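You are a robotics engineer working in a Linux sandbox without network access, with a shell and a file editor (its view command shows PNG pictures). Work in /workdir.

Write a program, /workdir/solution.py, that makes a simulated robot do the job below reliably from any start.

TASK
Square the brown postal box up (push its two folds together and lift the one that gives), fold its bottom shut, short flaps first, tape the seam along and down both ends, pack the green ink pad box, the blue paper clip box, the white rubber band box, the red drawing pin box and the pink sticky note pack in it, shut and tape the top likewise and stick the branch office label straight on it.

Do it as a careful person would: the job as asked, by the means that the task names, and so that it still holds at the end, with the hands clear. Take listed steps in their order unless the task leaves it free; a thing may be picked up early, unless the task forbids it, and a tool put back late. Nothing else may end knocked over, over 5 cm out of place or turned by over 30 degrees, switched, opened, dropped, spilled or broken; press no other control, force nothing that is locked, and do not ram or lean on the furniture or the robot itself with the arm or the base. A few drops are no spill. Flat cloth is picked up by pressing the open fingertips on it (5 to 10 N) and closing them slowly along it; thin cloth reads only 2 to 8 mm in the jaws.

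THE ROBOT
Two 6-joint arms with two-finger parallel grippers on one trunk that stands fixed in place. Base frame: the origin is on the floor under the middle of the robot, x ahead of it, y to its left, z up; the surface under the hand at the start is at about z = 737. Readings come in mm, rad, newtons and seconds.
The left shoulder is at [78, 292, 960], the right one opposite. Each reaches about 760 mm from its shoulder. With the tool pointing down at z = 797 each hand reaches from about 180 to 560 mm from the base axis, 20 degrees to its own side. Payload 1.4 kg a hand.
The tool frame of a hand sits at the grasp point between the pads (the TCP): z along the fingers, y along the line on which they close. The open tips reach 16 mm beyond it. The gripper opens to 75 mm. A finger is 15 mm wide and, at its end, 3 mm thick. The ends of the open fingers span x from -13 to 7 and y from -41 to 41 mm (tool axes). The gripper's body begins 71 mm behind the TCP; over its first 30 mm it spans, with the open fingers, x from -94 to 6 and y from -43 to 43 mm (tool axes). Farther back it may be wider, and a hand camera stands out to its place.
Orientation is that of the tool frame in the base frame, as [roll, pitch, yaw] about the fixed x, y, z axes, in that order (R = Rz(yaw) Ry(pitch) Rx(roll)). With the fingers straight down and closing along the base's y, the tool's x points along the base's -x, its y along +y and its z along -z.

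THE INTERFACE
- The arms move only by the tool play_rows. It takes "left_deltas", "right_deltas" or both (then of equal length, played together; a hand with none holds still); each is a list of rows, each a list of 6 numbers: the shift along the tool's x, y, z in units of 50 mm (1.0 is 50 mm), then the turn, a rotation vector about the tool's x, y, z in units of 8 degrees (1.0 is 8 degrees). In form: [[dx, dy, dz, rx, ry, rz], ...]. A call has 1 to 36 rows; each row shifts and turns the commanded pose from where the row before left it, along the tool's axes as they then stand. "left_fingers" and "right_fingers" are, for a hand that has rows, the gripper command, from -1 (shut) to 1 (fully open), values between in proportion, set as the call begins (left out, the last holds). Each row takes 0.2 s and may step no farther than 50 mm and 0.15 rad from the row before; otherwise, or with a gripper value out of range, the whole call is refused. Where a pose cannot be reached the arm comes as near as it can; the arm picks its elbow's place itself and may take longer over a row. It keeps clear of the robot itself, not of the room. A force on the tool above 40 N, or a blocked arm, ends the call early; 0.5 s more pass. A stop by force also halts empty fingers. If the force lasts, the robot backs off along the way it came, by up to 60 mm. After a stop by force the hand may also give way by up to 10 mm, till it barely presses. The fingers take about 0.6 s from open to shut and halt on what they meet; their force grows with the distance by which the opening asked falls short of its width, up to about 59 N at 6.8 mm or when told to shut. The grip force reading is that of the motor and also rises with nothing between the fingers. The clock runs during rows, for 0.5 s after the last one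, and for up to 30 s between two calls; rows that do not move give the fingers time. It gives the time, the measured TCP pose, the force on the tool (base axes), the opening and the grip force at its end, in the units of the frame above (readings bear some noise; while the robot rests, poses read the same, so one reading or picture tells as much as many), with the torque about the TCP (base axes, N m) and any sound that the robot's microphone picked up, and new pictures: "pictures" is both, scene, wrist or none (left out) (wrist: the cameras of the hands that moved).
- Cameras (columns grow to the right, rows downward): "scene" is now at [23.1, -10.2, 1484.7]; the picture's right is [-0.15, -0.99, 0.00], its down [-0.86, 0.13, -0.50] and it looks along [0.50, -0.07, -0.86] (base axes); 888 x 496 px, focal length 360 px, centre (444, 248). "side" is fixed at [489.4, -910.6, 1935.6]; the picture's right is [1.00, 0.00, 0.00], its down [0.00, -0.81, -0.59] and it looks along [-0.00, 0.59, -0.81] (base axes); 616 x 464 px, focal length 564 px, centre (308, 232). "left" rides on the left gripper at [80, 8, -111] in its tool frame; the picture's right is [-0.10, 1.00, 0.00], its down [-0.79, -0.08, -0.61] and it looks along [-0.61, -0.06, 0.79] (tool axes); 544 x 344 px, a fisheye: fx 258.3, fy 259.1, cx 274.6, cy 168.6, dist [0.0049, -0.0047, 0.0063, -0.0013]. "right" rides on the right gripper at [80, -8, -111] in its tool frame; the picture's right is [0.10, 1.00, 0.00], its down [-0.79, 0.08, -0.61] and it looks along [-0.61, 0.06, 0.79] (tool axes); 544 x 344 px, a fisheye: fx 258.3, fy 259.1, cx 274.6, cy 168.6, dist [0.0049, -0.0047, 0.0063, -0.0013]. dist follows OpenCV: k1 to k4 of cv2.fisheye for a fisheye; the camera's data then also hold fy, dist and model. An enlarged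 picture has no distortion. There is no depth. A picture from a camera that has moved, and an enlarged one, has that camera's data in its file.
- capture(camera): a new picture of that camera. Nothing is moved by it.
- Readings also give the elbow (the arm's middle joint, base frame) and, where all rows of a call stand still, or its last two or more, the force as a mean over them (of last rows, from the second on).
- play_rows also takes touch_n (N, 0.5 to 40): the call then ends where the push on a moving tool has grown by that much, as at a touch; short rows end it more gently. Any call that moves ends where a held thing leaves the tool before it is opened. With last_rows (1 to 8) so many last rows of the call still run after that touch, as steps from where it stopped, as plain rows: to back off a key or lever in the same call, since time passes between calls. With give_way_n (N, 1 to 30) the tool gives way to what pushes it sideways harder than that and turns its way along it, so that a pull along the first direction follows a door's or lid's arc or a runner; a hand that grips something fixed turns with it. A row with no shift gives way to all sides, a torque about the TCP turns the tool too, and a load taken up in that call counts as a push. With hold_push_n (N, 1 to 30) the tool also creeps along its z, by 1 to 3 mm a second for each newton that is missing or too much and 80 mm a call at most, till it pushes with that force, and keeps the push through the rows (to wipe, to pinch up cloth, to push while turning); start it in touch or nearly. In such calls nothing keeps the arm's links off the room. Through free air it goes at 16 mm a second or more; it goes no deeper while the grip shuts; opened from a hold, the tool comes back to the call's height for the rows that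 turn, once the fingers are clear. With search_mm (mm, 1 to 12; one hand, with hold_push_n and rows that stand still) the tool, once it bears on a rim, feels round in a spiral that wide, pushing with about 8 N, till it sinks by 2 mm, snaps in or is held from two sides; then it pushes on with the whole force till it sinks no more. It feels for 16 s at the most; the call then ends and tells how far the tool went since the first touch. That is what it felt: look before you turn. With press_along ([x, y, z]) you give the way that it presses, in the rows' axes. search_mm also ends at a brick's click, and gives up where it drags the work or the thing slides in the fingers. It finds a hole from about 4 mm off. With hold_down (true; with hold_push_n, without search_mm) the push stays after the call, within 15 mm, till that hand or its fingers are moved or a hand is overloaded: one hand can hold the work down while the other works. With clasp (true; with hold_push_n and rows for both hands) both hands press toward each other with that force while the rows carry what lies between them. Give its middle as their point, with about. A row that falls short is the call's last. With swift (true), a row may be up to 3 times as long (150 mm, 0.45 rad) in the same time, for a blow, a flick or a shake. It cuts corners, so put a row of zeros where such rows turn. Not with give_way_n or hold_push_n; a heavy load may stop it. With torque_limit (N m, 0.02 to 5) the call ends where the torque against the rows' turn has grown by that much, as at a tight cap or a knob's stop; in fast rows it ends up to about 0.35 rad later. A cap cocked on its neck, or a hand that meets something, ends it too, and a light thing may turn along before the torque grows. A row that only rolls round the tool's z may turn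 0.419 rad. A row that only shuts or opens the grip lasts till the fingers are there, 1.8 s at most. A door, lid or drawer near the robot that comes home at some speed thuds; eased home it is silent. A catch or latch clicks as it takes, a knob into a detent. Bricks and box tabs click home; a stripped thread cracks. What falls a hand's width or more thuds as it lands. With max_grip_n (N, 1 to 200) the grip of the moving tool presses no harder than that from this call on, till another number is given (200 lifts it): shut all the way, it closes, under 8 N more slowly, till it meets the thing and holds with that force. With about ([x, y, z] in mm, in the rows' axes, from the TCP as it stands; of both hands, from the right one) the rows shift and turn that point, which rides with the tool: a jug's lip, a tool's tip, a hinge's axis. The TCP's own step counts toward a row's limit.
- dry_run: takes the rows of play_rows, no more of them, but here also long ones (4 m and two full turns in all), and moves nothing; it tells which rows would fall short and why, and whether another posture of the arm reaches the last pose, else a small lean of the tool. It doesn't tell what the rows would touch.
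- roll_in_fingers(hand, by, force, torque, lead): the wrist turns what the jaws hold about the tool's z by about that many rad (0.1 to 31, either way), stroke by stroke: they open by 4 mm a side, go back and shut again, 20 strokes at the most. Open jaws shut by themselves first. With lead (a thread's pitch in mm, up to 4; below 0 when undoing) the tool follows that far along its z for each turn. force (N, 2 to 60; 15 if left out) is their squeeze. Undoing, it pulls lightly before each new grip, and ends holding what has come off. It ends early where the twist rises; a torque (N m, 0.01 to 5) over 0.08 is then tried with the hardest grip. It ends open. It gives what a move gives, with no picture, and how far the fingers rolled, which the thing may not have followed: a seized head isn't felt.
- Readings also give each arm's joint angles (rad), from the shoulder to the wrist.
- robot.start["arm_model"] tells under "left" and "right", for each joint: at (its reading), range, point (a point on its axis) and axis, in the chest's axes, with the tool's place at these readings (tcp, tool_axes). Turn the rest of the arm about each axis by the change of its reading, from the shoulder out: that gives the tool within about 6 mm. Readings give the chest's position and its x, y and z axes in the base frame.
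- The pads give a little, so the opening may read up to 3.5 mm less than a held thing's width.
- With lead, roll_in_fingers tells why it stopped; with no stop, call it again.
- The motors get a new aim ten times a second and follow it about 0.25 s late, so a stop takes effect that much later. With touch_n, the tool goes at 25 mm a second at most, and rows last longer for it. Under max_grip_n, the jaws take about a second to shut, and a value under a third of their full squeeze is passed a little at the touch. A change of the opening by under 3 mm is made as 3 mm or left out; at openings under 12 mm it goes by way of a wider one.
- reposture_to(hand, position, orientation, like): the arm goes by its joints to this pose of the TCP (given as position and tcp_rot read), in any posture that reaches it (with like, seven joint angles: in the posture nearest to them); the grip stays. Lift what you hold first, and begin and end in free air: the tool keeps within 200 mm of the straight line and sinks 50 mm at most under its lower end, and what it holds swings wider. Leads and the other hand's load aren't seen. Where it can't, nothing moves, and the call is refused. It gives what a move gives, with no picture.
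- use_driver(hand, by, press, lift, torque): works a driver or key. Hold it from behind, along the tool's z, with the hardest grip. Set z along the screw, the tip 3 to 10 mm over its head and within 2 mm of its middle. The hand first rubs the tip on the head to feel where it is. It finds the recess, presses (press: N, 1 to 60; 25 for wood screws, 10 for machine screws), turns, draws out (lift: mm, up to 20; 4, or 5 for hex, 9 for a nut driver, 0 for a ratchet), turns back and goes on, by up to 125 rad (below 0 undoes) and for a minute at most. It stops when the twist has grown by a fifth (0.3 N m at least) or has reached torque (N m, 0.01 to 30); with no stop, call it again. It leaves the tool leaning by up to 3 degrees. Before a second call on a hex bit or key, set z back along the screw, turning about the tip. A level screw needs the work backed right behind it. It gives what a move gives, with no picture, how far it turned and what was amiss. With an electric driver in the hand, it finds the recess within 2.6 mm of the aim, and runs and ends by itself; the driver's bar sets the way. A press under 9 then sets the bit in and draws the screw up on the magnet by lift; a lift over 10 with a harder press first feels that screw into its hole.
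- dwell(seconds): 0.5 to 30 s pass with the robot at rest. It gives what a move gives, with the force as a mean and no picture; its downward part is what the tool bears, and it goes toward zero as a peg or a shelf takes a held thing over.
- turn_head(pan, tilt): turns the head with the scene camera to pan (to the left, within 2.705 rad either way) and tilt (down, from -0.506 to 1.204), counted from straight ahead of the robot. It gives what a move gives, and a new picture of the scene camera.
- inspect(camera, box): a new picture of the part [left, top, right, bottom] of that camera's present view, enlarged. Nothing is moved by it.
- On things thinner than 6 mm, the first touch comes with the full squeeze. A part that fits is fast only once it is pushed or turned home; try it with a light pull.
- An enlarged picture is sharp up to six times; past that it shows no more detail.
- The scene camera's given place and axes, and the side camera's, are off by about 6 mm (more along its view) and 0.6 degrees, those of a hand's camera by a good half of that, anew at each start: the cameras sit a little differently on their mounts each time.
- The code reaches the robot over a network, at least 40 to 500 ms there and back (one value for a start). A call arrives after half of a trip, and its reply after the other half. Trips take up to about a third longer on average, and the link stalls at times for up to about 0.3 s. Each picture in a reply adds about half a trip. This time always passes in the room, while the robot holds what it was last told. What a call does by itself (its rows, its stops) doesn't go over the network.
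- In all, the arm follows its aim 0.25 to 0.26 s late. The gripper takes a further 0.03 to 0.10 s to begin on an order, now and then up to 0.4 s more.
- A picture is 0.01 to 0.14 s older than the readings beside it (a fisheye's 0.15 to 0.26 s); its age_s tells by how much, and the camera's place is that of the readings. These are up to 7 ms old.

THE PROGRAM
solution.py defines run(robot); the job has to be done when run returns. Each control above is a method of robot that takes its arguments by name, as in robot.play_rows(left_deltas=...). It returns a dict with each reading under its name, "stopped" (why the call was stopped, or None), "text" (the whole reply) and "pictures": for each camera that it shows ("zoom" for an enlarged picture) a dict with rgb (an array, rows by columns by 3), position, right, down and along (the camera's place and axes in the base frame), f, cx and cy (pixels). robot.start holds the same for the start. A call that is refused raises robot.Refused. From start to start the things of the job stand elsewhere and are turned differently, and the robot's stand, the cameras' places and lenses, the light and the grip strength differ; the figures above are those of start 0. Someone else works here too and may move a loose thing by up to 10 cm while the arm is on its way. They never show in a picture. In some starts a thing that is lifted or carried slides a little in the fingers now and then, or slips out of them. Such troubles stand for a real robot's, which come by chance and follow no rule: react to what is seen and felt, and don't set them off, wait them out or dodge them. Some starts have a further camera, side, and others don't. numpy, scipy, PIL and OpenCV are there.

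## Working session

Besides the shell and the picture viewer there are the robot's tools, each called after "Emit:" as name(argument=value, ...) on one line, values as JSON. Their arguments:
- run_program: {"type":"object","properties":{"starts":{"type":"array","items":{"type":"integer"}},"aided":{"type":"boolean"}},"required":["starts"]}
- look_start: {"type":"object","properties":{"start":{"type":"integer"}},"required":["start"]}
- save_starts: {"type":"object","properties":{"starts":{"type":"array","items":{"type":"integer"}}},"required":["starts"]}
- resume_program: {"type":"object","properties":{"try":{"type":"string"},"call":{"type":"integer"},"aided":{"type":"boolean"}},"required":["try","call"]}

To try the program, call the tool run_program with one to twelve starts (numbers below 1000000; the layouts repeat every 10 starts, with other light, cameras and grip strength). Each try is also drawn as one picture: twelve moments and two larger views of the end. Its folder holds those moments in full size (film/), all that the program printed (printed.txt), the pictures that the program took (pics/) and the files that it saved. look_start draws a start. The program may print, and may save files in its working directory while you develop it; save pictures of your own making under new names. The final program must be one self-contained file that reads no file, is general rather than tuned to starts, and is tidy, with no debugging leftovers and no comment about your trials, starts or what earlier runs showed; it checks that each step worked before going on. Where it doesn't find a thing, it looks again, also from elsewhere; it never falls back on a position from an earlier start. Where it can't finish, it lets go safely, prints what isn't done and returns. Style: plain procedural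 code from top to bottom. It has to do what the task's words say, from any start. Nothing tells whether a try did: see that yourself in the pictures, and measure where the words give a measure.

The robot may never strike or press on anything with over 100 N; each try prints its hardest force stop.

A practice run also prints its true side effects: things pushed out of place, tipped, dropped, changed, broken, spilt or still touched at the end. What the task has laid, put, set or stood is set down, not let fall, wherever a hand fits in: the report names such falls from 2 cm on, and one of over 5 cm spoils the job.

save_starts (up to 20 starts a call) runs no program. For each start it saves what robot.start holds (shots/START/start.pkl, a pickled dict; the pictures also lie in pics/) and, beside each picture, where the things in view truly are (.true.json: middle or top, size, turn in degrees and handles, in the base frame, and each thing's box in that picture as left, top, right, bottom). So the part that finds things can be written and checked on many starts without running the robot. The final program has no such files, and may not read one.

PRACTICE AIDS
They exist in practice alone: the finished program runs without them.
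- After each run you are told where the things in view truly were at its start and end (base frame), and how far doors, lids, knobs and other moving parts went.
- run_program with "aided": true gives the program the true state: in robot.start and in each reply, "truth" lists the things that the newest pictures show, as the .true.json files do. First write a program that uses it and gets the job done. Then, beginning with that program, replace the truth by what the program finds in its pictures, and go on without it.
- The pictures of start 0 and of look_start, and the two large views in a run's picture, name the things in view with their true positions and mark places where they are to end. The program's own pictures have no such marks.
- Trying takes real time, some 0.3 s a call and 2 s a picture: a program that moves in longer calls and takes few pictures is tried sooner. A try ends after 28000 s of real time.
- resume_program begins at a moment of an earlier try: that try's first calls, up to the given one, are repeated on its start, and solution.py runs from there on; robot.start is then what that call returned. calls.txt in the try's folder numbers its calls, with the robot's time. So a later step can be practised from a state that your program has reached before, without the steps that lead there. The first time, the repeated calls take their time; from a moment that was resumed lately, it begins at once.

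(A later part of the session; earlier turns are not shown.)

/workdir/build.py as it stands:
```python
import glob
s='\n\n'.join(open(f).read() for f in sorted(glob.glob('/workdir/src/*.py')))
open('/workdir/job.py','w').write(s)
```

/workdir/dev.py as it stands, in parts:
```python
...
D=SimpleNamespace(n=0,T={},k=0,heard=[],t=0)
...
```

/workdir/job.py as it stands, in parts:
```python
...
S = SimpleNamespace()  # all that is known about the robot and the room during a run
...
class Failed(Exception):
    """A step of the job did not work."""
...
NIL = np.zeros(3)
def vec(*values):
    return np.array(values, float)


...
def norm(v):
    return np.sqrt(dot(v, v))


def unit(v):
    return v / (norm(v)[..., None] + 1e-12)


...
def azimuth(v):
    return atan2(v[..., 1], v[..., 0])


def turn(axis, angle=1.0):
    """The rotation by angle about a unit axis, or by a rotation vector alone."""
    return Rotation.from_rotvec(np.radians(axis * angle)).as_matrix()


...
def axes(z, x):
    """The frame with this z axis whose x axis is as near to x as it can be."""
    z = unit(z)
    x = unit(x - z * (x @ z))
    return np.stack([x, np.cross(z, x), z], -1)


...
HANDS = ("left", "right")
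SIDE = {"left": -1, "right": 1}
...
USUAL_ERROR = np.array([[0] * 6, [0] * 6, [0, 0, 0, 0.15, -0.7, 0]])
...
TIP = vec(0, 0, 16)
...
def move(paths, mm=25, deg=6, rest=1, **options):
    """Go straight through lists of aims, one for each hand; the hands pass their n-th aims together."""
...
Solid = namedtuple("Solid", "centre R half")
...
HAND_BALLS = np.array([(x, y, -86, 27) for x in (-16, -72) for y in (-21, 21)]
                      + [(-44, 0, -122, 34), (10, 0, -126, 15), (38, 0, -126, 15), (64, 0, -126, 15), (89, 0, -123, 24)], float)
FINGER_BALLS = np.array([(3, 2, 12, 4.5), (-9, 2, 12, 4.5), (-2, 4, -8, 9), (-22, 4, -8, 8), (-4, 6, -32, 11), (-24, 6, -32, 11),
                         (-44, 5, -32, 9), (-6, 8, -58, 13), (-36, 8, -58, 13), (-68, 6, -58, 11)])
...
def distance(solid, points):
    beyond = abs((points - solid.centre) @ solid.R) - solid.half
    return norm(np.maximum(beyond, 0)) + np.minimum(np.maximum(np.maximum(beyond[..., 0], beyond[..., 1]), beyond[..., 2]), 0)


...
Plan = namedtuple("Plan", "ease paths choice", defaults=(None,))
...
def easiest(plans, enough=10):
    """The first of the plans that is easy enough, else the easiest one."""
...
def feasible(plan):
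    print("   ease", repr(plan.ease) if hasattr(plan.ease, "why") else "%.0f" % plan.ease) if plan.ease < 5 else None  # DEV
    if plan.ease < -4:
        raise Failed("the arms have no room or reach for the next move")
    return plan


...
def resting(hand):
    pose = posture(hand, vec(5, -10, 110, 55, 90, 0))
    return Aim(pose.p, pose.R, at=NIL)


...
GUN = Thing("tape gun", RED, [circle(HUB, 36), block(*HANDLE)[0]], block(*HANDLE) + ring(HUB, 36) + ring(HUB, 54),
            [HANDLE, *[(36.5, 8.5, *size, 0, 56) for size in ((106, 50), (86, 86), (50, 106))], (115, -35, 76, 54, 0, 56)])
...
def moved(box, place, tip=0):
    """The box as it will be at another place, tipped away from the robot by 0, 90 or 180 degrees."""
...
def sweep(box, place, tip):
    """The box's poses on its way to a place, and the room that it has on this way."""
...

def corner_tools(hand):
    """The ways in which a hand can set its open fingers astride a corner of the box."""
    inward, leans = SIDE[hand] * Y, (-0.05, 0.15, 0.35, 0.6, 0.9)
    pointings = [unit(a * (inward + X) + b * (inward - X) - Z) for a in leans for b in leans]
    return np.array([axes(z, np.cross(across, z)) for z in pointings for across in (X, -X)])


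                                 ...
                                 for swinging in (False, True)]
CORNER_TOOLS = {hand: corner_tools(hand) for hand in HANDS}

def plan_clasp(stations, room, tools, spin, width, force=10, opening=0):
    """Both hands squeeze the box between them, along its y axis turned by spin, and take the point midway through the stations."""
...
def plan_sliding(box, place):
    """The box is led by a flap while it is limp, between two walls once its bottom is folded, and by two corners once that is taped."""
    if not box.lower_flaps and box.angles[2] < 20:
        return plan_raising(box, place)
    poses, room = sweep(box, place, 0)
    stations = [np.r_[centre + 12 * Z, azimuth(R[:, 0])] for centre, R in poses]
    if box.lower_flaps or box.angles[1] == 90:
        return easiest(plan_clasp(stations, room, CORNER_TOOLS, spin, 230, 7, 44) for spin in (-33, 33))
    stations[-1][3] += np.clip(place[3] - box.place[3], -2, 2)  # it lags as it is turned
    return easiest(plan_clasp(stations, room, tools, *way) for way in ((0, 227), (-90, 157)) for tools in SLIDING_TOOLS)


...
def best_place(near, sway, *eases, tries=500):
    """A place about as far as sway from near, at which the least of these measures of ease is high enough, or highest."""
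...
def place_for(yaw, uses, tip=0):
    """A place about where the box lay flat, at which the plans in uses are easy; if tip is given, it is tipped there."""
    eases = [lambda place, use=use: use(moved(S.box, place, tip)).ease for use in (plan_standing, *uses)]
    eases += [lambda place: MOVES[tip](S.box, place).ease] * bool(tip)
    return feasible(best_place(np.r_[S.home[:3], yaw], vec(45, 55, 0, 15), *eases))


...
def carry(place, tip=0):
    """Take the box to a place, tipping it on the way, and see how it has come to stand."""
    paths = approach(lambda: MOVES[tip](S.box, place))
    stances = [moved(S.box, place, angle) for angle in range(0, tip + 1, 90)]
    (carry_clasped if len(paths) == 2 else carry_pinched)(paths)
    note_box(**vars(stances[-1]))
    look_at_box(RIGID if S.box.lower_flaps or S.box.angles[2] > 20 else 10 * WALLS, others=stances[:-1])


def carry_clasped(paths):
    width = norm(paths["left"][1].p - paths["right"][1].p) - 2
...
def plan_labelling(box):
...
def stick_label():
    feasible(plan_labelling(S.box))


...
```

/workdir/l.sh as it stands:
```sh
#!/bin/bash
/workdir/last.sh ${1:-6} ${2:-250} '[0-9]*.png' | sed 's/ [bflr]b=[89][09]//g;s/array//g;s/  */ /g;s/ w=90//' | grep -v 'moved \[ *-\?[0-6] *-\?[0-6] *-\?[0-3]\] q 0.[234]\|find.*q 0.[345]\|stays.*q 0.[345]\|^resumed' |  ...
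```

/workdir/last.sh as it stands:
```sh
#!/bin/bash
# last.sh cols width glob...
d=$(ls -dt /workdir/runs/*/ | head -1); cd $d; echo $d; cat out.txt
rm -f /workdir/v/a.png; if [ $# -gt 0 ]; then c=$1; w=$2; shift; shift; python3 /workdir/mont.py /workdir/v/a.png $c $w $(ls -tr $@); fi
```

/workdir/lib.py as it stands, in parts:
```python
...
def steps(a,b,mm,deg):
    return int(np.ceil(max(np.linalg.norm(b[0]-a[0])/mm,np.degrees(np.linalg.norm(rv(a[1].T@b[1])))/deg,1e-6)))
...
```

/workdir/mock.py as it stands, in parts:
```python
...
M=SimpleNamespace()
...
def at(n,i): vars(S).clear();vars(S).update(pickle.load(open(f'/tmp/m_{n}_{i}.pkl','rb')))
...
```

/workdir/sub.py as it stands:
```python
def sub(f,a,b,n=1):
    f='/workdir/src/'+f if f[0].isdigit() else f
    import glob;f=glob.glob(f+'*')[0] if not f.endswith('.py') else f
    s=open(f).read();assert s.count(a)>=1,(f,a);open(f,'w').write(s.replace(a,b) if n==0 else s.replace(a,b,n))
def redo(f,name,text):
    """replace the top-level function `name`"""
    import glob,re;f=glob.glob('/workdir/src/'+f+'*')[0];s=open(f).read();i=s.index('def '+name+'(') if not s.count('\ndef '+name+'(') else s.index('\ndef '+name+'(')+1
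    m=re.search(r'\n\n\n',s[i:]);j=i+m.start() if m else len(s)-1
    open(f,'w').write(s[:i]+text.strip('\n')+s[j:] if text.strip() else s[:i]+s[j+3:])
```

```bash
cd /workdir && grep -n "def resting" -A32 src/*.py | cut -d- -f3- | head -60; cat src/70_tape.py; cat mocks.sh
```

```text
src/40_camera.py:92:def resting(hand):
    pose = posture(hand, vec(5, -10, 110, 55, 90, 0))
    return Aim(pose.p, pose.R, at=NIL)


def look_from(goals):
    """Take the hands to these aims, an idle one out of the way, and return their pictures from there."""
    travel({**{hand: resting(hand) for hand in HANDS if not S.arm[hand].load}, **goals}, rest=4, pictures="wrist")
    for hand in goals:
        S.view[hand] = view_of(S.reply["pictures"][hand], hand)
    return [S.view[hand] for hand in goals]
# ---------------------------------------------------------------- taping

ROLLER = vec(141.5, -50.5, 29)
GUN_BALLS = np.array([(x, -17.7, 29, 20) for x in (-140, -110, -80, -45)] + [(122, -38, 29, 28)]
                     + [(36.5 + x, 8.5 + y, 29, 30) for x in (-20, 20) for y in (-20, 20)])
# The gun lies with its handle toward the robot and can only be taken with the camera over the handle.
# The wrist reaches round both ends of the box only with the camera toward the roller, so the gun is turned first.
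PLAIN_GRIP = Aim(vec(-52, -17.7, 26), pointing(0, 75), NIL, NIL, 60)
WORKING_GRIP = Aim(vec(-52, -17.7, 26), pointing(0, 88, 180), NIL, NIL, 60)


def gun_load(grip):
    return Load(GUN, grip, 4.3, (vec(8, -5, 29) - grip.p) @ grip.R, np.c_[(GUN_BALLS[:, :3] - grip.p) @ grip.R, GUN_BALLS[:, 3]])


def rolling(along, height, lean, force=NIL):
    """The gun's roller over the seam, from the middle of the box's top; the handle leans forward."""
    gun = axes(-X, -cos(lean) * Z - sin(lean) * Y)
    return Aim(vec(0, along, height), gun @ WORKING_GRIP.R, force, (ROLLER - WORKING_GRIP.p) @ WORKING_GRIP.R, 0)


PRESS, TAB = 4.5, 60
FIRST_END = [rolling(-142, -TAB, 0), rolling(-126, -TAB, 0), rolling(-125.5, -TAB, 0, PRESS * Y), rolling(-125.5, -8, 5, PRESS * Y)]
FIRST_HALF = [rolling(-126, -6, 5), rolling(-123, 10, 8), rolling(-108, 14, 10), rolling(-106, 12, 10, -PRESS * Z), rolling(10, 12, 5, -PRESS * Z)]
SECOND_HALF = [FIRST_HALF[-1], rolling(106, 12, 30, -PRESS * Z)]
SECOND_END = [rolling(108, 14, 40), rolling(123, 10, 52), rolling(127, -6, 55), rolling(125.5, -8, 55, -PRESS * Y), rolling(125.5, -TAB, 55, -PRESS * Y)]
CUTTING = [rolling(130, -TAB, 30, -PRESS * Y), rolling(135, -TAB, 30), rolling(180, 25 - TAB, 25)]


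def plan_taping(box):
    """The gun's stroke; the left hand first holds both flaps shut, then steadies the box from beside the seam."""
    top = box.place + vec(0, 0, middle(box) + 47.3, 0)

    def plan(stroke, holds):
        alone = rate(paths_on(top, {"right": stroke}), ("box", GUN.name), load=gun_load(WORKING_GRIP))
        if alone.ease < -4:
            return alone
        return easiest(rate(paths_on(top, {"left": [hold] * len(stroke), "right": stroke}), ("box", GUN.name), load=gun_load(WORKING_GRIP)) for hold in holds)

    first = plan(FIRST_END + FIRST_HALF, (Aim(vec(0, 78, 4), pointing(heading, dip), -21 * Z, TIP, 75)
                                          for heading, dip in by_preference((-95, -110, -80), (45, 35, 55))))
    second = plan(SECOND_HALF + SECOND_END + CUTTING, (Aim(vec(60, along, 4), pointing(heading, dip), -18 * Z, TIP, 0)
                                                       for along, heading, dip in by_preference((20, -20), (-150, -130, -170, -115), (35, 45, 25))))
    return Plan(min(first.ease, second.ease), {}, (first.paths, second.paths))


def over(aim, height=60):
    return shifted(aim, height * Z)


def gun_rest():
    """A place near its own at which the gun lies turned for the working grip, out of the box's way."""
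    home = S.gun_home

    def plan(x, y, spin):
        place = home + vec(0, 0, 0, spin)
        place[:3] += spot_on(home, PLAIN_GRIP.p + vec(x, y, 0)) - spot_on(place, PLAIN_GRIP.p)
        balls = spot_on(place, GUN_BALLS[:, :3])
        room = min(room_round(balls, (GUN.name,), GUN_BALLS[:, 3] + 6), within_table(balls[3:]) + 30)
        if room > -4:
            grips = [aim_on(place, grip) for grip in (PLAIN_GRIP, WORKING_GRIP)]
            room = min(room, rate({"right": grips + [over(grip) for grip in grips]}, (GUN.name, "table")).ease, 10)
        return Plan(room + norm(balls - S.home[:3]).min() / 40 - 5, {}, place)
    return feasible(easiest((plan(*choice) for choice in itertools.product(range(-100, 161, 20), range(-140, 41, 20), range(40, 111, 10))), np.inf)).choice


def reach_for(thing, hand, grip, back):
    """Take a hand to where its way to a grip on a thing begins, following the thing if it has been moved meanwhile."""
    expected = np.inf
    for _ in range(4):
        look_for(thing, hand)
        confirmed, expected = norm(S.place[thing.name] - expected) < 5, S.place[thing.name]
        views = look_from({hand: aim_on(expected, shifted(grip, back))})
        place, _, quality = fit(views, lambda _: np.array([thing.faces]), expected, vec(20, 20, 3, 10), 600)
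        print("   stays", place - expected, "q %.2f" % quality)  # DEV
        if confirmed or quality > 0.25 and norm(place - expected) < 7:
            return aim_on(expected, grip)
    raise Failed(f"the {thing.name} does not stay in its place")


def take_gun(grip):
    aim = reach_for(GUN, "right", grip, 70 * Z)
    move({"right": [over(aim, 30), aim]}, mm=15)
    settle("right")
    fingers("right", 0, max_grip_n=200)
    print("   gun gap", gap("right"))  # DEV
    if not 16 < gap("right") < 27:
        move({"right": [aim, over(aim)]})
        raise Failed("the fingers missed the tape gun's handle")
    S.arm["right"].load = gun_load(grip)
    del S.solids[GUN.name]


def set_down(hand, place):
    """Lower what a hand holds on to a place just below, and leave it there."""
    thing, grip = S.arm[hand].load[:2]
    aim = opened(aim_on(place, grip), 0)
    move({hand: [over(aim, 12), aim]}, mm=8)
    S.arm[hand].load = None
    note(thing, place)
    move({hand: [aim, opened(aim, grip.gap)]}, rest=2)
    move({hand: [over(S.arm[hand].aim)]})


def put_back(hand):
    thing, grip = S.arm[hand].load[:2]
    travel({hand: over(opened(aim_on(S.place[thing.name], grip), 0), 70)}, pace=0.7)
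    set_down(hand, S.place[thing.name])


def plan_gun_grip(grip, *places):
    aims = [aim_on(place, grip) for place in places]
    return rate({"right": aims + [over(aim) for aim in aims]}, (GUN.name, "table"), grip)


def turn_gun(place):
    """Lift the gun a little and lay it down at a place near by."""
    grip = easiest(plan_gun_grip(grip, S.place[GUN.name], place) for grip in (PLAIN_GRIP, WORKING_GRIP)).choice
    take_gun(grip)
    move({"right": [over(S.arm["right"].aim, 15)]}, mm=8)
    move({"right": [over(opened(aim_on(place, grip), 0), 15)]}, mm=12, deg=5)
    set_down("right", place)


def put_gun_home():
    turn_gun(S.gun_home)
    look_for(GUN, "right")
    miss = S.place[GUN.name] - S.gun_home
    if norm(miss[:2]) > 25 or abs(wrap(miss[3])) > 15:
        raise Failed("the tape gun is not back in its place")


TAPE_TINT = vec(0.17, -0.3, 0)


def bare_stretches():
    """Look along the seam and down both ends; returns how many of these three stretches are seen to lack tape."""
    top = S.box.place + vec(0, 0, middle(S.box) + 47.3, 0)
    views = look_from({hand: viewpoint(hand, spot_on(top, -80 * SIDE[hand] * Y), 330, swings=swings)
                       for hand, swings in (("left", (0, -15, 15)), ("right", (65, 50, 30, 0)))})
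    stretches = [(Z, np.arange(-100, 101, 10)[:, None] * Y)] + [(end, 114 * end - np.arange(8, 30, 3)[:, None] * Z) for end in (Y, -Y)]
    bare = 0
    for normal, line in stretches:
        shares = []
        for view in views:
            points = spot_on(top, line[:, None] + vec(0, -45, 45)[:, None] * X)
            pixels = project(view, points)
            facing = unit(view.p - points[:, 0]) @ turn(Z, top[3]) @ normal
            seen = (sample(np.float32(~arm_mask(view)), pixels) > 0.9).all(1) & (facing > 0.25)
            colour = sample(tints(view), pixels) @ TAPE_TINT / dot(TAPE_TINT, TAPE_TINT)
            if seen.mean() > 0.5:
                shares.append((colour[:, 0] - colour[:, 1:].mean(1) > 0.4)[seen].mean())
                print("   tape", normal.astype(int), "%.1f %.1f" % (shares[-1], np.median(colour[:, 0] - colour[:, 1:].mean(1))), end="")  # DEV
        bare += max(shares, default=1) < 0.8
    return bare


def tape_seam():
    """Roll one strip up the right end, along the seam and down the left end."""
    if plan_gun_grip(WORKING_GRIP, S.place[GUN.name]).ease < -2:
        turn_gun(gun_rest())
    look_at_box(vec(0, 40, 40, 0, 0))
    bring_box(azimuth(S.home) + 55, plan_taping, enough=-1)
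    first, second = feasible(plan_taping(S.box)).choice
    take_gun(WORKING_GRIP)
    move({"right": [over(S.arm["right"].aim, 90)]}, mm=15)
    travel({"right": first["right"][0], "left": over(first["left"][0], 70)}, pace=0.7)
    move({"left": [shifted(first["left"][0], 30 * Z), first["left"][0]]}, mm=8)
    trace("held")  # DEV
    move({"right": first["right"], "left": resisting(first["left"][0], first["right"])}, mm=7, deg=4)
    trace("half")  # DEV
    move({"left": [over(first["left"][0], 0), over(first["left"][0], 40)]})
    travel({"left": over(second["left"][0], 30)}, rest=0)
    move({"left": [over(second["left"][0], 0), second["left"][0]]}, mm=10)
    move({"right": second["right"], "left": resisting(second["left"][0], second["right"])}, mm=7, deg=4)
    trace("taped")  # DEV
    note_box(angles=90 * (WALLS + FLAPS))
    move({"left": [over(second["left"][0], 0), over(second["left"][0], 40)]})
    travel({"left": resting("left")})
    put_back("right")
    look_at_box(vec(0, 45, 45, 0, 0))
    if min(S.box.angles[1:3]) < 75 or bare_stretches():
        raise Failed("the tape does not hold the seam from end to end")
    note_box(angles=90 * (WALLS + FLAPS))
#!/bin/bash
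cd /workdir; echo ${@:-0 1 2 3 4 5 6 7 8 9} | tr ' ' '\n' | OMP_NUM_THREADS=1 OPENBLAS_NUM_THREADS=1 xargs -P2 -I{} sh -c 'python3 mock.py $V {} > /tmp/mock_{}.txt 2>&1'
for n in ${@:-0 1 2 3 4 5 6 7 8 9}; do grep -v ' pack .*} $' /tmp/mock_$n.txt | grep -v '^    \|^  File'; done
```

```bash
cd /workdir && python3 - <<'E'
from sub import *
redo('62','corner_tools','''
def corner_tools(hand, spin):
    """The ways in which a hand can set its open fingers astride the corner of the upright box that lies spin off its y axis."""
    inward, leans = SIDE[hand] * Y, (-0.05, 0.15, 0.35, 0.6, 0.9, 1.3, 1.8)
    pointings = [unit(a * (inward + X) + b * (inward - X) - Z) for a in leans for b in leans]
    tools = np.array([axes(z, np.cross(across, z)) for z in pointings for across in (X, -X)])
    balls = np.vstack([HAND_BALLS] + [(FINGER_BALLS[3:] + vec(0, 22, 0, 0)) * vec(1, side, 1, 1) for side in (1, -1)])
    centres = ((balls[:, :3] - TIP) @ tools.transpose(0, 2, 1) - 118 * inward + 59 * Z) @ turn(Z, spin).T
    return tools[(distance(Solid(NIL, np.eye(3), vec(78.5, 113.5, 160)), centres) - balls[:, 3]).min(1) > -6]
''')
sub('62','CORNER_TOOLS = {hand: corner_tools(hand) for hand in HANDS}','CORNER_TOOLS = {spin: {hand: corner_tools(hand, spin) for hand in HANDS} for spin in (-33, 33)}')
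sub('62','plan_clasp(stations, room, CORNER_TOOLS, spin, 230, 7, 44) for spin in (-33, 33))','plan_clasp(stations, room, tools, spin, 230, 7, 44) for spin, tools in CORNER_TOOLS.items())')
sub('40','vec(5, -10, 110, 55, 90, 0)','vec(5, -35, 135, 55, 90, 0)')
E
python3 build.py && python3 -c "
from job import *
for s,t in CORNER_TOOLS.items():
  for h in t: print(s,h,len(t[h]), sum(t[h][:,1,0]*SIDE[h]>0))
S.arm={h:SimpleNamespace(error=USUAL_ERROR) for h in HANDS};print(resting('left').p)
" && time ./mocks.sh
```

```text
-33 left 65 45
-33 right 65 45
33 left 65 45
33 right 65 45
[241.24890165 284.15199266 958.58648306]
L 0 [417. -60. 736.  -9.]
  1 square_up [ -2 -15   0] 0s {'arms': -25, 'r:tape g': -11} 4r:tap@1
  2 stand_up [-61  13   2] 2s {'arms': -31} 
  7 tape_seam [ 18 -34  49] 1s {'lself': -2, 'r:robot': -6} 
  10 pack_next [-35  15  -1] 0s {'l:pink s': -19} 
  11 pack_next [-35  15  -1] 0s {'l:white ': -17} 
  12 pack_next [-35  15  -1] 0s {'l:blue p': -13} 
  13 pack_next [-35  15  -1] 0s {'l:red dr': -15} 
  14 pack_next [-35  15  -1] 0s {'l:green ': -13} 
  15 crease_short_flap [0 0 1] 1s {'l:box': -14} 
  19 tape_seam [   3 -107   38] 1s {'lself': -2} 
  20 put_gun_home [   3 -107   38] 0s {'r:robot': -6} 
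  sim 750s calls 281 cpu 32s
L 1 [568. 119. 744.  25.]
  1 square_up [0 0 0] 0s {'r:tape g': -9, 'rq3': -1} 0r:tap@1
  7 tape_seam [-89 -32  47] 2s {'lself': -2} 
  10 pack_next [-105  -47  -10] 0s {'l:pink s': -19} 
  11 pack_next [-105  -47  -10] 0s {'l:white ': -17} 
  12 pack_next [-105  -47  -10] 0s {'l:blue p': -13} 
  13 pack_next [-105  -47  -10] 0s {'l:red dr': -15} 
  14 pack_next [-105  -47  -10] 0s {'l:green ': -13} 
  15 crease_short_flap [-86 -33 -24] 2s {'r:box': -22} 
  18 turn_for_taping [ -17 -103   36] 6s {'r:tape g': 0, 'rq6': 0, 'rreach': 0} -3 2r:table@8 0rq6+@1
  19 tape_seam [ -17 -103   36] 1s {'lself': -2} 
  21 stick_label [ -17 -103   36] 0s  FAILED the arms have no roo @ -37rreach@0
  sim 765s calls 289 cpu 31s
L 2 [469. 143. 748.  14.]
  1 square_up [  4 -15   0] 0s {'arms': -4, 'r:tape g': -7} 
  7 tape_seam [ -9 -32  59] 2s {'lself': -2} 
  10 pack_next [28 30 -2] 0s {'l:pink s': -19} 
  11 pack_next [28 30 -2] 0s {'l:white ': -17} 
  12 pack_next [28 30 -2] 0s {'l:blue p': -13} 
  13 pack_next [28 30 -2] 0s {'l:red dr': -15} 
  14 pack_next [28 30 -2] 0s {'l:green ': -13} 
  15 crease_short_flap [ 33 -24 -11] 1s {'l:box': -5, 'r:box': -2} 
  18 turn_for_taping [ 33 -24 -11] 5s  FAILED the arms have no roo @bring_box -6
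  sim 608s calls 233 cpu 25s
L 3 [478.  71. 750. -12.]
  6 turn_for_taping [-20  -1  79] 5s  4
  7 tape_seam [-20  -1  79] 3s {'lself': -2} 
  10 pack_next [ 0  0 42] 0s {'l:pink s': -19} 
  11 pack_next [ 0  0 42] 0s {'l:white ': -17} 
  12 pack_next [ 0  0 42] 0s {'l:blue p': -13} 
  13 pack_next [ 0  0 42] 0s {'l:red dr': -15} 
  14 pack_next [ 0  0 42] 0s {'l:green ': -13} 
  15 crease_short_flap [-17  -4  25] 4s  -0 1rq4+@0 3rreach@0
  16 crease_short_flap [-17  -4  25] 0s  3rreach@0
  17 fold_flaps [-17  -4  25] 1s  3rreach@0
  18 turn_for_taping [-17  -4  25] 22s  FAILED the arms have no roo @bring_box -7
  sim 588s calls 225 cpu 42s
L 4 [556. 168. 730.  10.]
  1 square_up [  3 -15   0] 0s  4rreach@11
  6 turn_for_taping [ -43 -114   48] 9s  5
  7 tape_seam [ -43 -114   48] 2s {'lself': -2} 
  9 set_for_packing [-61  13   8] 1s  4l:pin@1
  10 pack_next [-61  13   8] 0s {'l:pink s': -19} 
  11 pack_next [-61  13   8] 0s {'l:white ': -17} 
  12 pack_next [-61  13   8] 0s {'l:blue p': -13} 
  13 pack_next [-61  13   8] 0s {'l:red dr': -15} 
  14 pack_next [-61  13   8] 0s {'l:green ': -13} 
  15 crease_short_flap [-56 -67  -9] 2s {'l:box': -35, 'r:box': -2} 
  18 turn_for_taping [  4 -95  48] 7s {'r:tape g': 0} -3 2r:table@8 0rreach@8
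  19 tape_seam [  4 -95  48] 1s {'lself': -2} 
  21 stick_label [  4 -95  48] 0s  FAILED the arms have no roo @ -41rq6+@1
  sim 762s calls 289 cpu 40s
L 5 [402.  53. 732.   7.]
  1 square_up [  2 -15   0] 0s {'arms': -23, 'r:tape g': -7} 
  6 turn_for_taping [ 42 -61  38] 18s  1r:rob@4 5
  7 tape_seam [ 42 -61  38] 2s {'lself': -2} 1r:rob@4
  9 set_for_packing [ 19 -82  13] 0s  3lreach@2
  10 pack_next [ 19 -82  13] 0s {'l:pink s': -19} 3lreach@2
  11 pack_next [ 19 -82  13] 0s {'l:white ': -17} 3lreach@2
  12 pack_next [ 19 -82  13] 0s {'l:blue p': -13} 3lreach@2
  13 pack_next [ 19 -82  13] 0s {'l:red dr': -15} 3lreach@2
  14 pack_next [ 19 -82  13] 0s {'l:green ': -13} 
  15 crease_short_flap [ 33 -63   9] 3s {'r:box': -1} 3
  18 turn_for_taping [  40 -116   37] 11s {'r:tape g': -2} -2r:tap@8
  19 tape_seam [  40 -116   37] 1s {'lself': -2} 
  sim 713s calls 265 cpu 46s
L 6 [457. -46. 742.   3.]
  1 square_up [ 0 -7  0] 0s {'r:tape g': 0} 
  7 tape_seam [ 0  0 46] 2s {'lself': -2} 
  10 pack_next [-64  57   7] 0s {'l:pink s': -19} 
  11 pack_next [-64  57   7] 0s {'l:red dr': -15} 
  12 pack_next [-64  57   7] 0s {'l:green ': -13} 
  13 pack_next [-64  57   7] 0s {'l:white ': -17} 
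  14 pack_next [-64  57   7] 0s {'l:blue p': -14} 
  19 tape_seam [-5 -3 43] 1s {'lself': -2} 
  sim 700s calls 265 cpu 14s
L 7 [441. -59. 730. -15.]
  1 square_up [ -4 -14   0] 0s {'arms': -28, 'r:tape g': -7} 
  7 tape_seam [14 23 61] 2s {'lself': -2} 
  10 pack_next [-61  13   8] 0s {'l:pink s': -19} 
  11 pack_next [-61  13   8] 0s {'l:white ': -17} 
  12 pack_next [-61  13   8] 0s {'arms': -7, 'l:blue p': -13} 
  13 pack_next [-61  13   8] 0s {'arms': -4, 'l:red dr': -15} 
  14 pack_next [-61  13   8] 0s {'l:green ': -13} 
  15 crease_short_flap [0 0 7] 1s {'l:box': -6} 
  19 tape_seam [-11 -92  45] 1s {'lself': -2} 
  sim 755s calls 281 cpu 32s
L 8 [458. -89. 734. -21.]
  1 square_up [ -5 -14   0] 0s {'l:white ': 0, 'r:tape g': 0} 4l:whi@1
  7 tape_seam [ 1  3 65] 2s {'lself': -2} 
  10 pack_next [-64  57  25] 0s {'l:pink s': -19} 
  11 pack_next [-64  57  25] 0s {'l:white ': -17} 
  12 pack_next [-64  57  25] 0s {'arms': -3, 'l:blue p': -13} 
  13 pack_next [-64  57  25] 0s {'arms': 0, 'l:red dr': -15} 
  14 pack_next [-64  57  25] 0s {'l:green ': -13} 
  19 tape_seam [-14  42  61] 1s {'lself': -2} 
  21 stick_label [-14  42  61] 0s  FAILED the arms have no roo @ -15rq3+@0
  sim 728s calls 273 cpu 22s
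L 9 [ 481. -118.  739.   -4.]
  1 square_up [ -1 -15   0] 0s {'arms': -4, 'r:tape g': -8} 4r:tap@1
  7 tape_seam [ 2  6 47] 2s {'lself': -2} 
  10 pack_next [-87  75  -6] 0s {'l:pink s': -20} 
  11 pack_next [-87  75  -6] 0s {'l:white ': -17} 
  12 pack_next [-87  75  -6] 0s {'l:blue p': -13} 
  13 pack_next [-87  75  -6] 0s {'l:red dr': -15} 
  14 pack_next [-87  75  -6] 0s {'l:green ': -13} 
  19 tape_seam [ 4 11 43] 1s {'lself': -2} 
  sim 711s calls 265 cpu 29s
real	2m53.050s
user	5m6.250s
sys	0m8.976s
```

```bash
cd /workdir && cat mock.py && grep -n "def approach" -A16 src/*.py | cut -d- -f3-
```

```text
"""kinematic mock of the whole job on the true layouts: python3 mock.py [-v] layouts..."""
from off import *
import json,io
V='-v' in sys.argv
def truth(n):
    T={}
    for m in(n,n+10,n+20,n+30):
        for f in glob.glob(f'/workdir/shots/{m}/pics/*.true.json'):
            j=json.load(open(f))
            for t in (j if isinstance(j,list) else j['things']): T.setdefault(t['name'].replace('brown postal box ',''),t)
    return T
LAY={0:(417,-60,-99,359,-502,-75),1:(568,119,-65,605,-331,-74),2:(469,143,-76,580,-300,-52),3:(478,71,-102,406,-366,-100),4:(556,168,-80,691,-254,-83),5:(402,53,-83,471,-401,-57),6:(457,-46,-87,492,-503,-90),7:(441,-59,-105,344,-509,-75),8:(458,-89,-111,320,-496,-99),9:(481,-118,-94,451,-566,-80)}
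M=SimpleNamespace()
def why(covers):
    r={'arms':between(*covers['left'],*covers['right']).min()}
    for h,(c,ra) in covers.items():
        r[h[0]+'self']=between(c[:,:10],ra[:10],c[:,14:],ra[14:]).min()
        for n in S.solids:
            k=slice(4,23) if n=='box' or n in M.touch else slice(4,None)
            for so in S.solids[n]:
                if n=='box' and M.nobox: continue
                r[h[0]+':'+n[:6]]=min(r.get(h[0]+':'+n[:6],99),(distance(so,c[:,k])-ra[k]).min())
    return r
def play(paths,**o):
    M.rows+=max(map(len,paths.values()))+3.5;M.calls+=1;cov={}
    for h in HANDS:
        a=paths.get(h,[S.arm[h].aim]);q,m=joints_for(h,a);cov[h]=cover(h,q,[x.gap for x in a])
        i=m.argmin();j=np.minimum(q[i]-JOINT_MIN,JOINT_MAX-q[i]);k=h[0]+(f'q{j.argmin()+1}' if j.min()<=m[i] else 'reach');M.r[k]=min(M.r.get(k,99),m[i])
        S.arm[h].q,S.arm[h].aim=q[-1],a[-1]
        if a[-1].gap is not None: M.was[h]=S.arm[h].gap or M.was[h];S.arm[h].gap=a[-1].gap
    for k,v in why(cov).items(): M.r[k]=min(M.r.get(k,99),v)
job.play=play;job.settle=lambda *a,**k:None;job.feel=lambda h,at=None:S.arm[h].aim;job.close_up=lambda *a:None
job.look_from=lambda g:(job.travel(g),[])[1];job.fit_box=lambda v,l,*a:(l[0]>50 and note_box(angles=90*WALLS),True)[1];job.find=lambda t,*a,**k:S.place[t.name]
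off_fit=job.fit;job.fit=lambda v,s,g,*a:Fit(g,1,1);D.trace=False;job.gap=lambda h:3 if M.was[h]==34 else 21.8 if h=='right' else M.was[h]-20
for name in ('bare_stretches','check_tape','check_packed','check_label','check_grip'): setattr(job,name,lambda *a,**k:None)
def setup(n):
    T=truth(n);vars(S).clear();S.table=T['green ink pad box']['centre'][2]-19;S.place={};L=LAY[n];M.was={h:75 for h in HANDS}
    S.solids={"robot": solids_of([(-32, 0, 400, 780, 0, 795), (0, 0, 100, 100, 0, 1500)], np.zeros(4))}
    S.arm={h:SimpleNamespace(error=USUAL_ERROR,load=None,gap=75,heading=np.zeros(6),q=vec(*SURVEY[-1])) for h in HANDS}
    for h in HANDS: p=posture(h,S.arm[h].q);S.arm[h].aim=Aim(p.p,p.R,at=NIL)
    for g in GOODS: t=T[g.name];job.note(g,vec(*t['centre'][:2],S.table+8,wrap(t['yaw']+90,180)))
    G={0:(357,-327,-9),1:(577,-171,13),4:(603,-110,15),6:(447,-336,2),8:(382,-359,-10),9:(448,-388,-5)}.get(n,(*spot_on(vec(*L[:2],0,L[2]+90),vec(0,-280,0))[:2],L[2]+90));t=T.get('red tape gun',dict(centre=G,yaw=G[2]));job.note(GUN,vec(*t['centre'][:2],S.table,t['yaw']));job.note(LABEL,vec(*L[3:5],S.table,L[5]+90))
    c=vec(*L[:2],S.table,L[2]+90);S.box=SimpleNamespace(place=np.r_[spot_on(c,75*Y),c[3]],lying=True,lower_flaps=0,angles=2*WALLS);note_box();note_homes()
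    g=np.array([S.place[x.name] for x in GOODS]);S.solids['wall']=solids_of([(0,410,2000,400,-500,1000)],g.mean(0))
    S.solids['card']=solids_of([(300,0,200,460,0,100),(340,0,200,460,0,200),(380,0,200,460,0,290)],c)
class E(float):
    def __repr__(s): return '%d%s'%(max(s,-99),s.why)
    def __add__(s,o): return mk(float(s)+o,s.why)
def mk(v,w): e=E(v);e.why=w;return e
_rate=job.rate
def rate(paths,touching=(),choice=None,load=None):
    P=_rate(paths,touching,choice,load);r={};cov={}
    for h,a in paths.items():
        q,m=joints_for(h,a);i=m.argmin();j=np.minimum(q[i]-JOINT_MIN,JOINT_MAX-q[i]);k=j.argmin()
        r[h[0]+(f'q{k+1}'+'-+'[int(q[i,k]>(JOINT_MIN+JOINT_MAX)[k]/2)] if j.min()<=m[i] else 'reach')+f'@{i}']=m[i]-1
        if P.ease<-15 and m.min()<-15: break
        cov[h]=c,ra=cover(h,q,[x.gap for x in a],load if h=='right' else None)
        def put(n,v): r[f'{h[0]}:{n}@{v.argmin()}']=v.min()
        put('self',between(c[:,:10],ra[:10],c[:,14:],ra[14:]));c,ra=c[:,4:],ra[4:]
        for n in S.solids:
            if n not in touching: put(n[:3],np.min([(distance(s,c)-ra).min(1) for s in S.solids[n]],0))
        put('table',(c[...,2]-ra-S.table)[:,ra>(9 if 'table' in touching else 0)].min(1))
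    if len(cov)==2: put('arms',between(*cov['left'],*cov['right']))
    return P._replace(ease=mk(P.ease,min(r,key=r.get)))
job.rate=rate
def room(box,poses):
    low,high=extent(box);B=np.array([c+((low+high)/2+LATTICE*(high-low)/2-middle(box)*Z)@R.T for c,R in poses]);b=B[-1]
    r={n[:4]:min(distance(s,B).min() for s in S.solids[n])-5 for n in S.solids if n!='box'};r['edge']=within_table(b[[0,4,30,34,-35,-31,-5,-1]])+45
    k=min(r,key=r.get);return mk(r[k],k)
job.box_room=room
def boxat(x,y,yaw,lower=0,angles=90*WALLS): return SimpleNamespace(place=vec(x,y,S.table,yaw),lying=False,lower_flaps=lower,angles=angles)
def at(n,i): vars(S).clear();vars(S).update(pickle.load(open(f'/tmp/m_{n}_{i}.pkl','rb')))
def bare():
    for n in list(S.solids):
        if n!='robot': del S.solids[n]
if __name__=='__main__':
  for n in [int(a) for a in sys.argv[1:] if a!='-v'] or range(10):
    setup(n);M.rows=M.calls=0;print('L',n,S.home.round());t0=time.time()
    for i,(name,fn,*a) in list(enumerate(STEPS))[1:]:
        pickle.dump(vars(S),open(f'/tmp/m_{n}_{i}.pkl','wb'));M.r={};M.touch=[GUN.name] if 'gun' in fn.__name__ or 'tape' in fn.__name__ else [];M.nobox=any(k in fn.__name__ for k in('pack','fold_','square','stand','overt','set_for','turn_f','turn_b','tape'));t=time.time();err=''
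        try:
            with contextlib.redirect_stdout(io.StringIO()) as o: fn(*a)
        except Failed as e: err='FAILED '+str(e)[:20]+' @'+','.join(f.name for f in traceback.extract_tb(e.__traceback__)[2:-1])+' '
        err+=' '.join(dict.fromkeys(l.split()[-1] for l in o.getvalue().split('\n') if 'ease' in l))
        low={k:int(v) for k,v in M.r.items() if v<0}
        if V or low or err: print(f'  {i} {fn.__name__} {(S.box.place-S.home)[[0,1,3]].round().astype(int)} {time.time()-t:.0f}s',low or '',err)
        if 'FAILED' in err: break
    print(f'  sim {M.rows*.2:.0f}s calls {M.calls} cpu {time.time()-t0:.0f}s')
src/60_square.py:3:def approach(plan_for, leeway=RIGID):
    """Take the hands to where a plan for the box begins, following the box if it has been moved meanwhile."""
    expected = np.inf
    for _ in range(4):
        look_at_box(leeway)
        paths, confirmed = feasible(plan_for()).paths, norm(S.box.place - expected) < 6
        views, expected = look_from(starts(paths)), S.box.place
        stays = fit_box(views + [close_up("scene", S.solids["box"][0].centre, 240)], RIGID) and norm(S.box.place - expected) < 14
        if stays or confirmed:
            note_box(place=expected)
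            return paths
    raise Failed("the postal box does not stay in its place")


def fold_tool(hand, lean, tilt):
    """Fingers leaning away from the robot and tilted toward the box, so that one corner of their tips leads."""
    return turn(Y, -lean) @ turn(X, SIDE[hand] * tilt) @ pointing(0, 90, SIDE[hand] * 15)
```

```bash
cd /workdir && python3 - <<'E'
from sub import *
sub('62','''    stations = [np.r_[centre + 12 * Z, azimuth(R[:, 0])] for centre, R in poses]''','''    stations = [np.r_[centre + (28 if box.lower_flaps else 12) * Z, azimuth(R[:, 0])] for centre, R in poses]''')
sub('62','118 * inward + 59 * Z','118 * inward + 75 * Z')
sub('40','vec(5, -35, 135, 55, 90, 0)','vec(-8 - 8 * SIDE[hand], -35, 135, 55, 90, 0)')
sub('/workdir/mock.py',"low={k:int(v) for k,v in M.r.items() if v<0}","low={k:int(v) for k,v in M.r.items() if v<-2.9 and not ('pack_n' in fn.__name__ and k[2:5] in 'pin whi blu red gre')}")
E
python3 build.py && cat > t1.py <<'E'
from mock import *
for n in (2,3,1,4,5):
    at(n,18);g=place_for(azimuth(S.home)+55,(plan_taping,));print(n,S.box.place.round(),g.choice.round(),repr(g.ease),'gun',S.place[GUN.name].round())
    poses,room=sweep(S.box,g.choice,0);st=[np.r_[c+28*Z,azimuth(R[:,0])] for c,R in poses]
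    print('  room',repr(room))
    for spin,tools in CORNER_TOOLS.items():
        print('  ',spin,repr(plan_clasp(st,99,tools,spin,230,7,44).ease),[plan_clasp([s],99,tools,spin,230,7,44).ease for s in st[::2]])
E
python3 t1.py
```

```text
2 [502. 119. 748.   3.] [476.  97. 748.  61.] 10r:arms@2 gun [ 434. -220.  748.   74.]
  room 40edge
   -33 -inf [12, 12, 12, 12]
   33 -inf [12, -inf, -inf, -inf]
3 [461.  67. 750.  13.] [439. 124. 750.  82.] 5rq4-@6 gun [ 312. -226.  750.   67.]
  room 32edge
   -33 -37r:tap@3 [9r:tap@1, 12, 12, 12]
   33 -inf [7r:car@1, -inf, -inf, -inf]
1 [482.  86. 744.   1.] [551.  16. 744.  61.] 10rq4-@6 gun [ 473. -260.  744.   73.]
  room 24tape
   -33 -inf [12, 12, 12, 12]
   33 -inf [12, -inf, -inf, -inf]
4 [500. 101. 730.   1.] [560.  73. 730.  58.] 11rreach@0 gun [ 546. -212.  730.   75.]
  room 15tape
   -33 -inf [12, 12, 11rq6+@1, 4r:tap@1]
   33 -inf [12, -inf, -inf, -inf]
5 [435. -10. 732.  16.] [442. -63. 732.  44.] 6r:rob@4 gun [ 355. -322.  732.   57.]
  room 10tape
   -33 0rq6+@1 [11rq4+@0, 12, 12, 12]
   33 -inf [8rreach@0, -inf, -inf, -inf]
```

```bash
cd /workdir && python3 - <<'E'
from sub import *
redo('62','bring_box','''
def next_stage(goal):
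    """The goal, or a place on the way to it, to which the box can be slid in one move."""
    here = S.box.place
    places = [here + (goal - here) * share for share in (1, 0.55, 0.35)]
    stage = easiest((Plan(plan_sliding(S.box, place).ease, {}, place) for place in places), enough=4)
    if stage.ease < 2:
        legs = [lambda place: plan_sliding(S.box, place).ease, lambda place: plan_sliding(moved(S.box, place), goal).ease]
        stage = easiest((stage, best_place((here + goal) / 2, vec(30, 30, 0, 10), *legs, tries=60)))
    return feasible(stage).choice


def bring_box(yaw, *uses, enough=5):
    """Slide the box, in stages if need be, to a place where the plans in uses are easy; yaw is about how it has to stand."""
    goal = None
    for _ in range(6):
        ease = min(use(S.box).ease for use in uses)
        if ease < enough:
            goal = goal or place_for(yaw, uses)
        if ease >= enough or ease >= min(goal.ease - 3, 3):
            feasible(Plan(ease, {}))  # DEV
            return
        carry(next_stage(goal.choice))
    raise Failed("the box did not get to where it can be worked on")
''')
sub('62','''others=stances[:-1])
''','''others=stances[:-1])
    if not tip and norm(S.box.place - place) > max(15, 0.7 * norm(start - place)):
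        raise Failed("the box did not come along")
''')
sub('62','''    stances = [moved(S.box, place, angle) for angle in range(0, tip + 1, 90)]''','''    start, stances = S.box.place, [moved(S.box, place, angle) for angle in range(0, tip + 1, 90)]''')
sub('80','''    feasible(plan_labelling(S.box))''','''    bring_box(azimuth(S.home), plan_labelling)''')
E
python3 build.py; cat > exp.py <<'E'
from dev import *
def setup(steps):
    D.patience=0
    return steps[:2]+steps[:21]
E
(./mocks.sh > /tmp/mocks.out 2>&1 &)
```

```text
(no output)
```

Emit:
resume_program(try="069_start6", call=358, aided=true)

```text
start 6: the program ran to its end; ended at 800 s after 0 calls; force stops 0; side effects: post notes was dropped, not set down; picture: runs/070_start6/film.png
truly, at the start (base frame, mm): brown postal box middle [453.0, 29.0, 744.0], turned -87.0 degrees; green ink pad box middle [482.0, 236.0, 761.0], turned 87.0 degrees; brown postal box inside top [413.0, 27.0, 820.0], turned -87.0 degrees; blue paper clip box middle [592.0, 231.0, 763.0], turned 87.0 degrees; white rubber band box middle [418.0, 329.0, 765.0], turned 87.0 degrees; red drawing pin box middle [600.0, 320.0, 764.0], turned 87.0 degrees; pink sticky note pack middle [512.0, 324.0, 766.0], turned 87.0 degrees; branch office label middle [492.0, -503.0, 817.0], turned -90.0 degrees; brown postal box back bottom flap middle [377.0, -125.0, 753.0], turned to 0.0 degrees (shut 90.0, open 0.0); brown postal box right bottom flap middle [383.0, -160.0, 746.0], turned to -0.0 degrees (shut 90.0, open 0.0); goods board middle [506.0, 280.0, 746.0], turned 87.0 degrees; brown postal box front bottom flap middle [369.0, 25.0, 744.0], turned to 0.0 degrees (shut 90.0, open 0.0); brown postal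 box left bottom flap middle [371.0, 60.0, 750.0], turned to 0.0 degrees (shut 90.0, open 0.0); brown postal box back wall middle [461.0, -120.0, 753.0], turned to 178.0 degrees (shut 90.0, open 0.0); brown postal box right wall middle [463.0, -156.0, 746.0], turned to 2.0 degrees (shut 90.0, open 0.0); brown postal box left wall middle [451.0, 64.0, 750.0], turned to 2.0 degrees (shut 90.0, open 0.0)
truly, at the end (base frame, mm): brown postal box middle [483.0, 22.0, 789.0], turned -87.0 degrees; green ink pad box middle [482.0, 236.0, 761.0], turned 87.0 degrees; blue paper clip box middle [441.0, -36.0, 790.0], turned 3.0 degrees; white rubber band box middle [448.0, 39.0, 763.0], turned 3.0 degrees; red drawing pin box middle [450.0, -35.0, 763.0], turned 3.0 degrees; pink sticky note pack middle [531.0, 302.0, 770.0], turned -70.0 degrees; branch office label middle [492.0, -503.0, 817.0], turned -90.0 degrees; brown postal box back top flap middle [359.0, 16.0, 859.0], turned to 50.7 degrees (shut 90.0, open 0.0); brown postal box right top flap middle [410.0, -55.0, 833.0], turned to 86.9 degrees (shut 90.0, open 0.0); brown postal box front top flap middle [455.0, 21.0, 860.0], turned to 48.5 degrees (shut 90.0, open 0.0); brown postal box left top flap middle [403.0, 92.0, 833.0], turned to 87.1 degrees (shut 90.0, open 0.0); brown postal box back wall middle [330.0, 15.0, 789.0], turned to 90.0 degrees (shut 90.0, open 0.0); brown postal box right wall middle [412.0, -93.0, 789.0], turned to 90.0 degrees (shut 90.0, open 0.0); brown postal box left wall middle [401.0, 130.0, 789.0], turned to 90.0 degrees (shut 90.0, open 0.0); goods board middle [506.0, 280.0, 746.0], turned 87.0 degrees
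truly, parts that move: brown postal box back bottom flap turns from 90 (shut) to 0 (open) degrees: 0 at the start, 0 to 90.2 on the way, 90 at the end; brown postal box right bottom flap turns from 90 (shut) to 0 (open) degrees: -0 at the start, -0 to -0 on the way, -0 at the end; brown postal box front bottom flap turns from 90 (shut) to 0 (open) degrees: 0 at the start, 0 to 90.2 on the way, 90 at the end; brown postal box left bottom flap turns from 90 (shut) to 0 (open) degrees: 0 at the start, 0 to 89.9 on the way, 89.7 at the end; brown postal box back wall turns from 90 (shut) to 0 (open) degrees: 178 at the start, 90 to 178 on the way, 90 at the end; brown postal box right wall turns from 90 (shut) to 0 (open) degrees: 2 at the start, 2 to 90.1 on the way, 90 at the end; brown postal box left wall turns from 90 (shut) to 0 (open) degrees: 2 at the start, 2 to 90.1 on the way, 90 at the end; brown postal box back top flap turns from 90 (shut) to 0 (open) degrees: 1 at the start, -2.7 to 90.3 on the way, 50.7 at the end
```

```bash
cd /workdir && ./l.sh 4 310; cat /tmp/mocks.out
```

```text
/workdir/runs/070_start6/
0 0 UnboundLocalError: cannot access local variable 'd' where it is not associated with a value

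L 0 [417. -60. 736.  -9.]
  1 square_up [ -2 -15   0] 0s {'arms': -25, 'r:tape g': -11} 4r:tap@1
  2 stand_up [-61  13   2] 3s {'arms': -31} 
  7 tape_seam [ 18 -34  49] 2s {'lself': -2, 'r:robot': -6} 
  19 tape_seam [   3 -107   38] 1s {'lself': -2} 
  20 put_gun_home [   3 -107   38] 0s {'r:robot': -6} 
  sim 706s calls 265 cpu 30s
L 1 [568. 119. 744.  25.]
  1 square_up [0 0 0] 0s {'r:tape g': -9} 0r:tap@1
  7 tape_seam [-89 -32  47] 2s {'lself': -2} 
  15 crease_short_flap [-86 -33 -24] 2s {'r:box': -6} 
  18 turn_for_taping [ -17 -103   36] 2s  4r:tap@1
  19 tape_seam [ -17 -103   36] 1s {'lself': -2} 
  21 stick_label [ -5 -30   1] 1s  0r:tap@1
  sim 812s calls 313 cpu 29s
L 2 [469. 143. 748.  14.]
  1 square_up [  4 -15   0] 0s {'arms': -4, 'r:tape g': -7} 
  7 tape_seam [ -9 -32  59] 2s {'lself': -2} 
  15 crease_short_flap [ 33 -24 -11] 1s {'l:box': -19} 
  19 tape_seam [  7 -46  47] 1s {'lself': -2} 
  sim 773s calls 297 cpu 26s
L 3 [478.  71. 750. -12.]
  7 tape_seam [-20  -1  79] 3s {'lself': -2} 
  19 tape_seam [-39  53  94] 1s {'lself': -2} 
  21 stick_label [ 0  0 20] 1s  3r:tap@8
  sim 802s calls 305 cpu 43s
L 4 [556. 168. 730.  10.]
  1 square_up [  3 -15   0] 0s  4rreach@11
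  7 tape_seam [ -43 -114   48] 2s {'lself': -2} 
  18 turn_for_taping [  4 -95  48] 2s  2rq6+@1 4r:tap@8
  19 tape_seam [  4 -95  48] 1s {'lself': -2} 
  21 stick_label [0 0 7] 2s  0r:tap@1
  sim 775s calls 297 cpu 38s
L 5 [402.  53. 732.   7.]
  1 square_up [  2 -15   0] 0s {'arms': -23, 'r:tape g': -7} 
  6 turn_for_taping [ 42 -61  38] 12s  1r:rob@4
  7 tape_seam [ 42 -61  38] 2s {'lself': -2} 1r:rob@4
  9 set_for_packing [ 19 -82  13] 0s  3lreach@2
  10 pack_next [ 19 -82  13] 0s  3lreach@2
  11 pack_next [ 19 -82  13] 0s  3lreach@2
  12 pack_next [ 19 -82  13] 0s  3lreach@2
  13 pack_next [ 19 -82  13] 0s  3lreach@2
  15 crease_short_flap [ 4 11 -2] 1s {'r:box': -6} 
  19 tape_seam [  40 -116   37] 1s {'lself': -2} 
  sim 738s calls 273 cpu 34s
L 6 [457. -46. 742.   3.]
  7 tape_seam [ 0  0 46] 2s {'lself': -2} 
  19 tape_seam [-5 -3 43] 1s {'lself': -2} 
  sim 699s calls 265 cpu 15s
L 7 [441. -59. 730. -15.]
  1 square_up [ -4 -14   0] 0s {'arms': -28, 'r:tape g': -7} 
  7 tape_seam [14 23 61] 2s {'lself': -2} 
  12 pack_next [-61  13   8] 0s {'arms': -7} 
  13 pack_next [-61  13   8] 0s {'arms': -4} 
  19 tape_seam [-11 -92  45] 1s {'lself': -2} 
  sim 752s calls 281 cpu 33s
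L 8 [458. -89. 734. -21.]
  1 square_up [ -5 -14   0] 0s  4l:whi@1
  7 tape_seam [ 1  3 65] 2s {'lself': -2} 
  12 pack_next [-64  57  25] 0s {'arms': -3} 
  19 tape_seam [-14  42  61] 1s {'lself': -2} 
  sim 716s calls 265 cpu 20s
L 9 [ 481. -118.  739.   -4.]
  1 square_up [ -1 -15   0] 0s {'arms': -4, 'r:tape g': -8} 4r:tap@1
  7 tape_seam [ 2  6 47] 2s {'lself': -2} 
  19 tape_seam [ 4 11 43] 1s {'lself': -2} 
  sim 728s calls 273 cpu 37sls: cannot access '[0-9]*.png': No such file or directory
Traceback (most recent call last):
  File "/workdir/mont.py", line 15, in <module>
    mont(sys.argv[4:],sys.argv[1],int(sys.argv[2]),int(sys.argv[3]))
    ~~~~^^^^^^^^^^^^^^^^^^^^^^^^^^^^^^^^^^^^^^^^^^^^^^^^^^^^^^^^^^^^
  File "/workdir/mont.py", line 6, in mont
    W=max(i.width for i in ims);H=max(i.height for i in ims)
ValueError: max() iterable argument is empty
```

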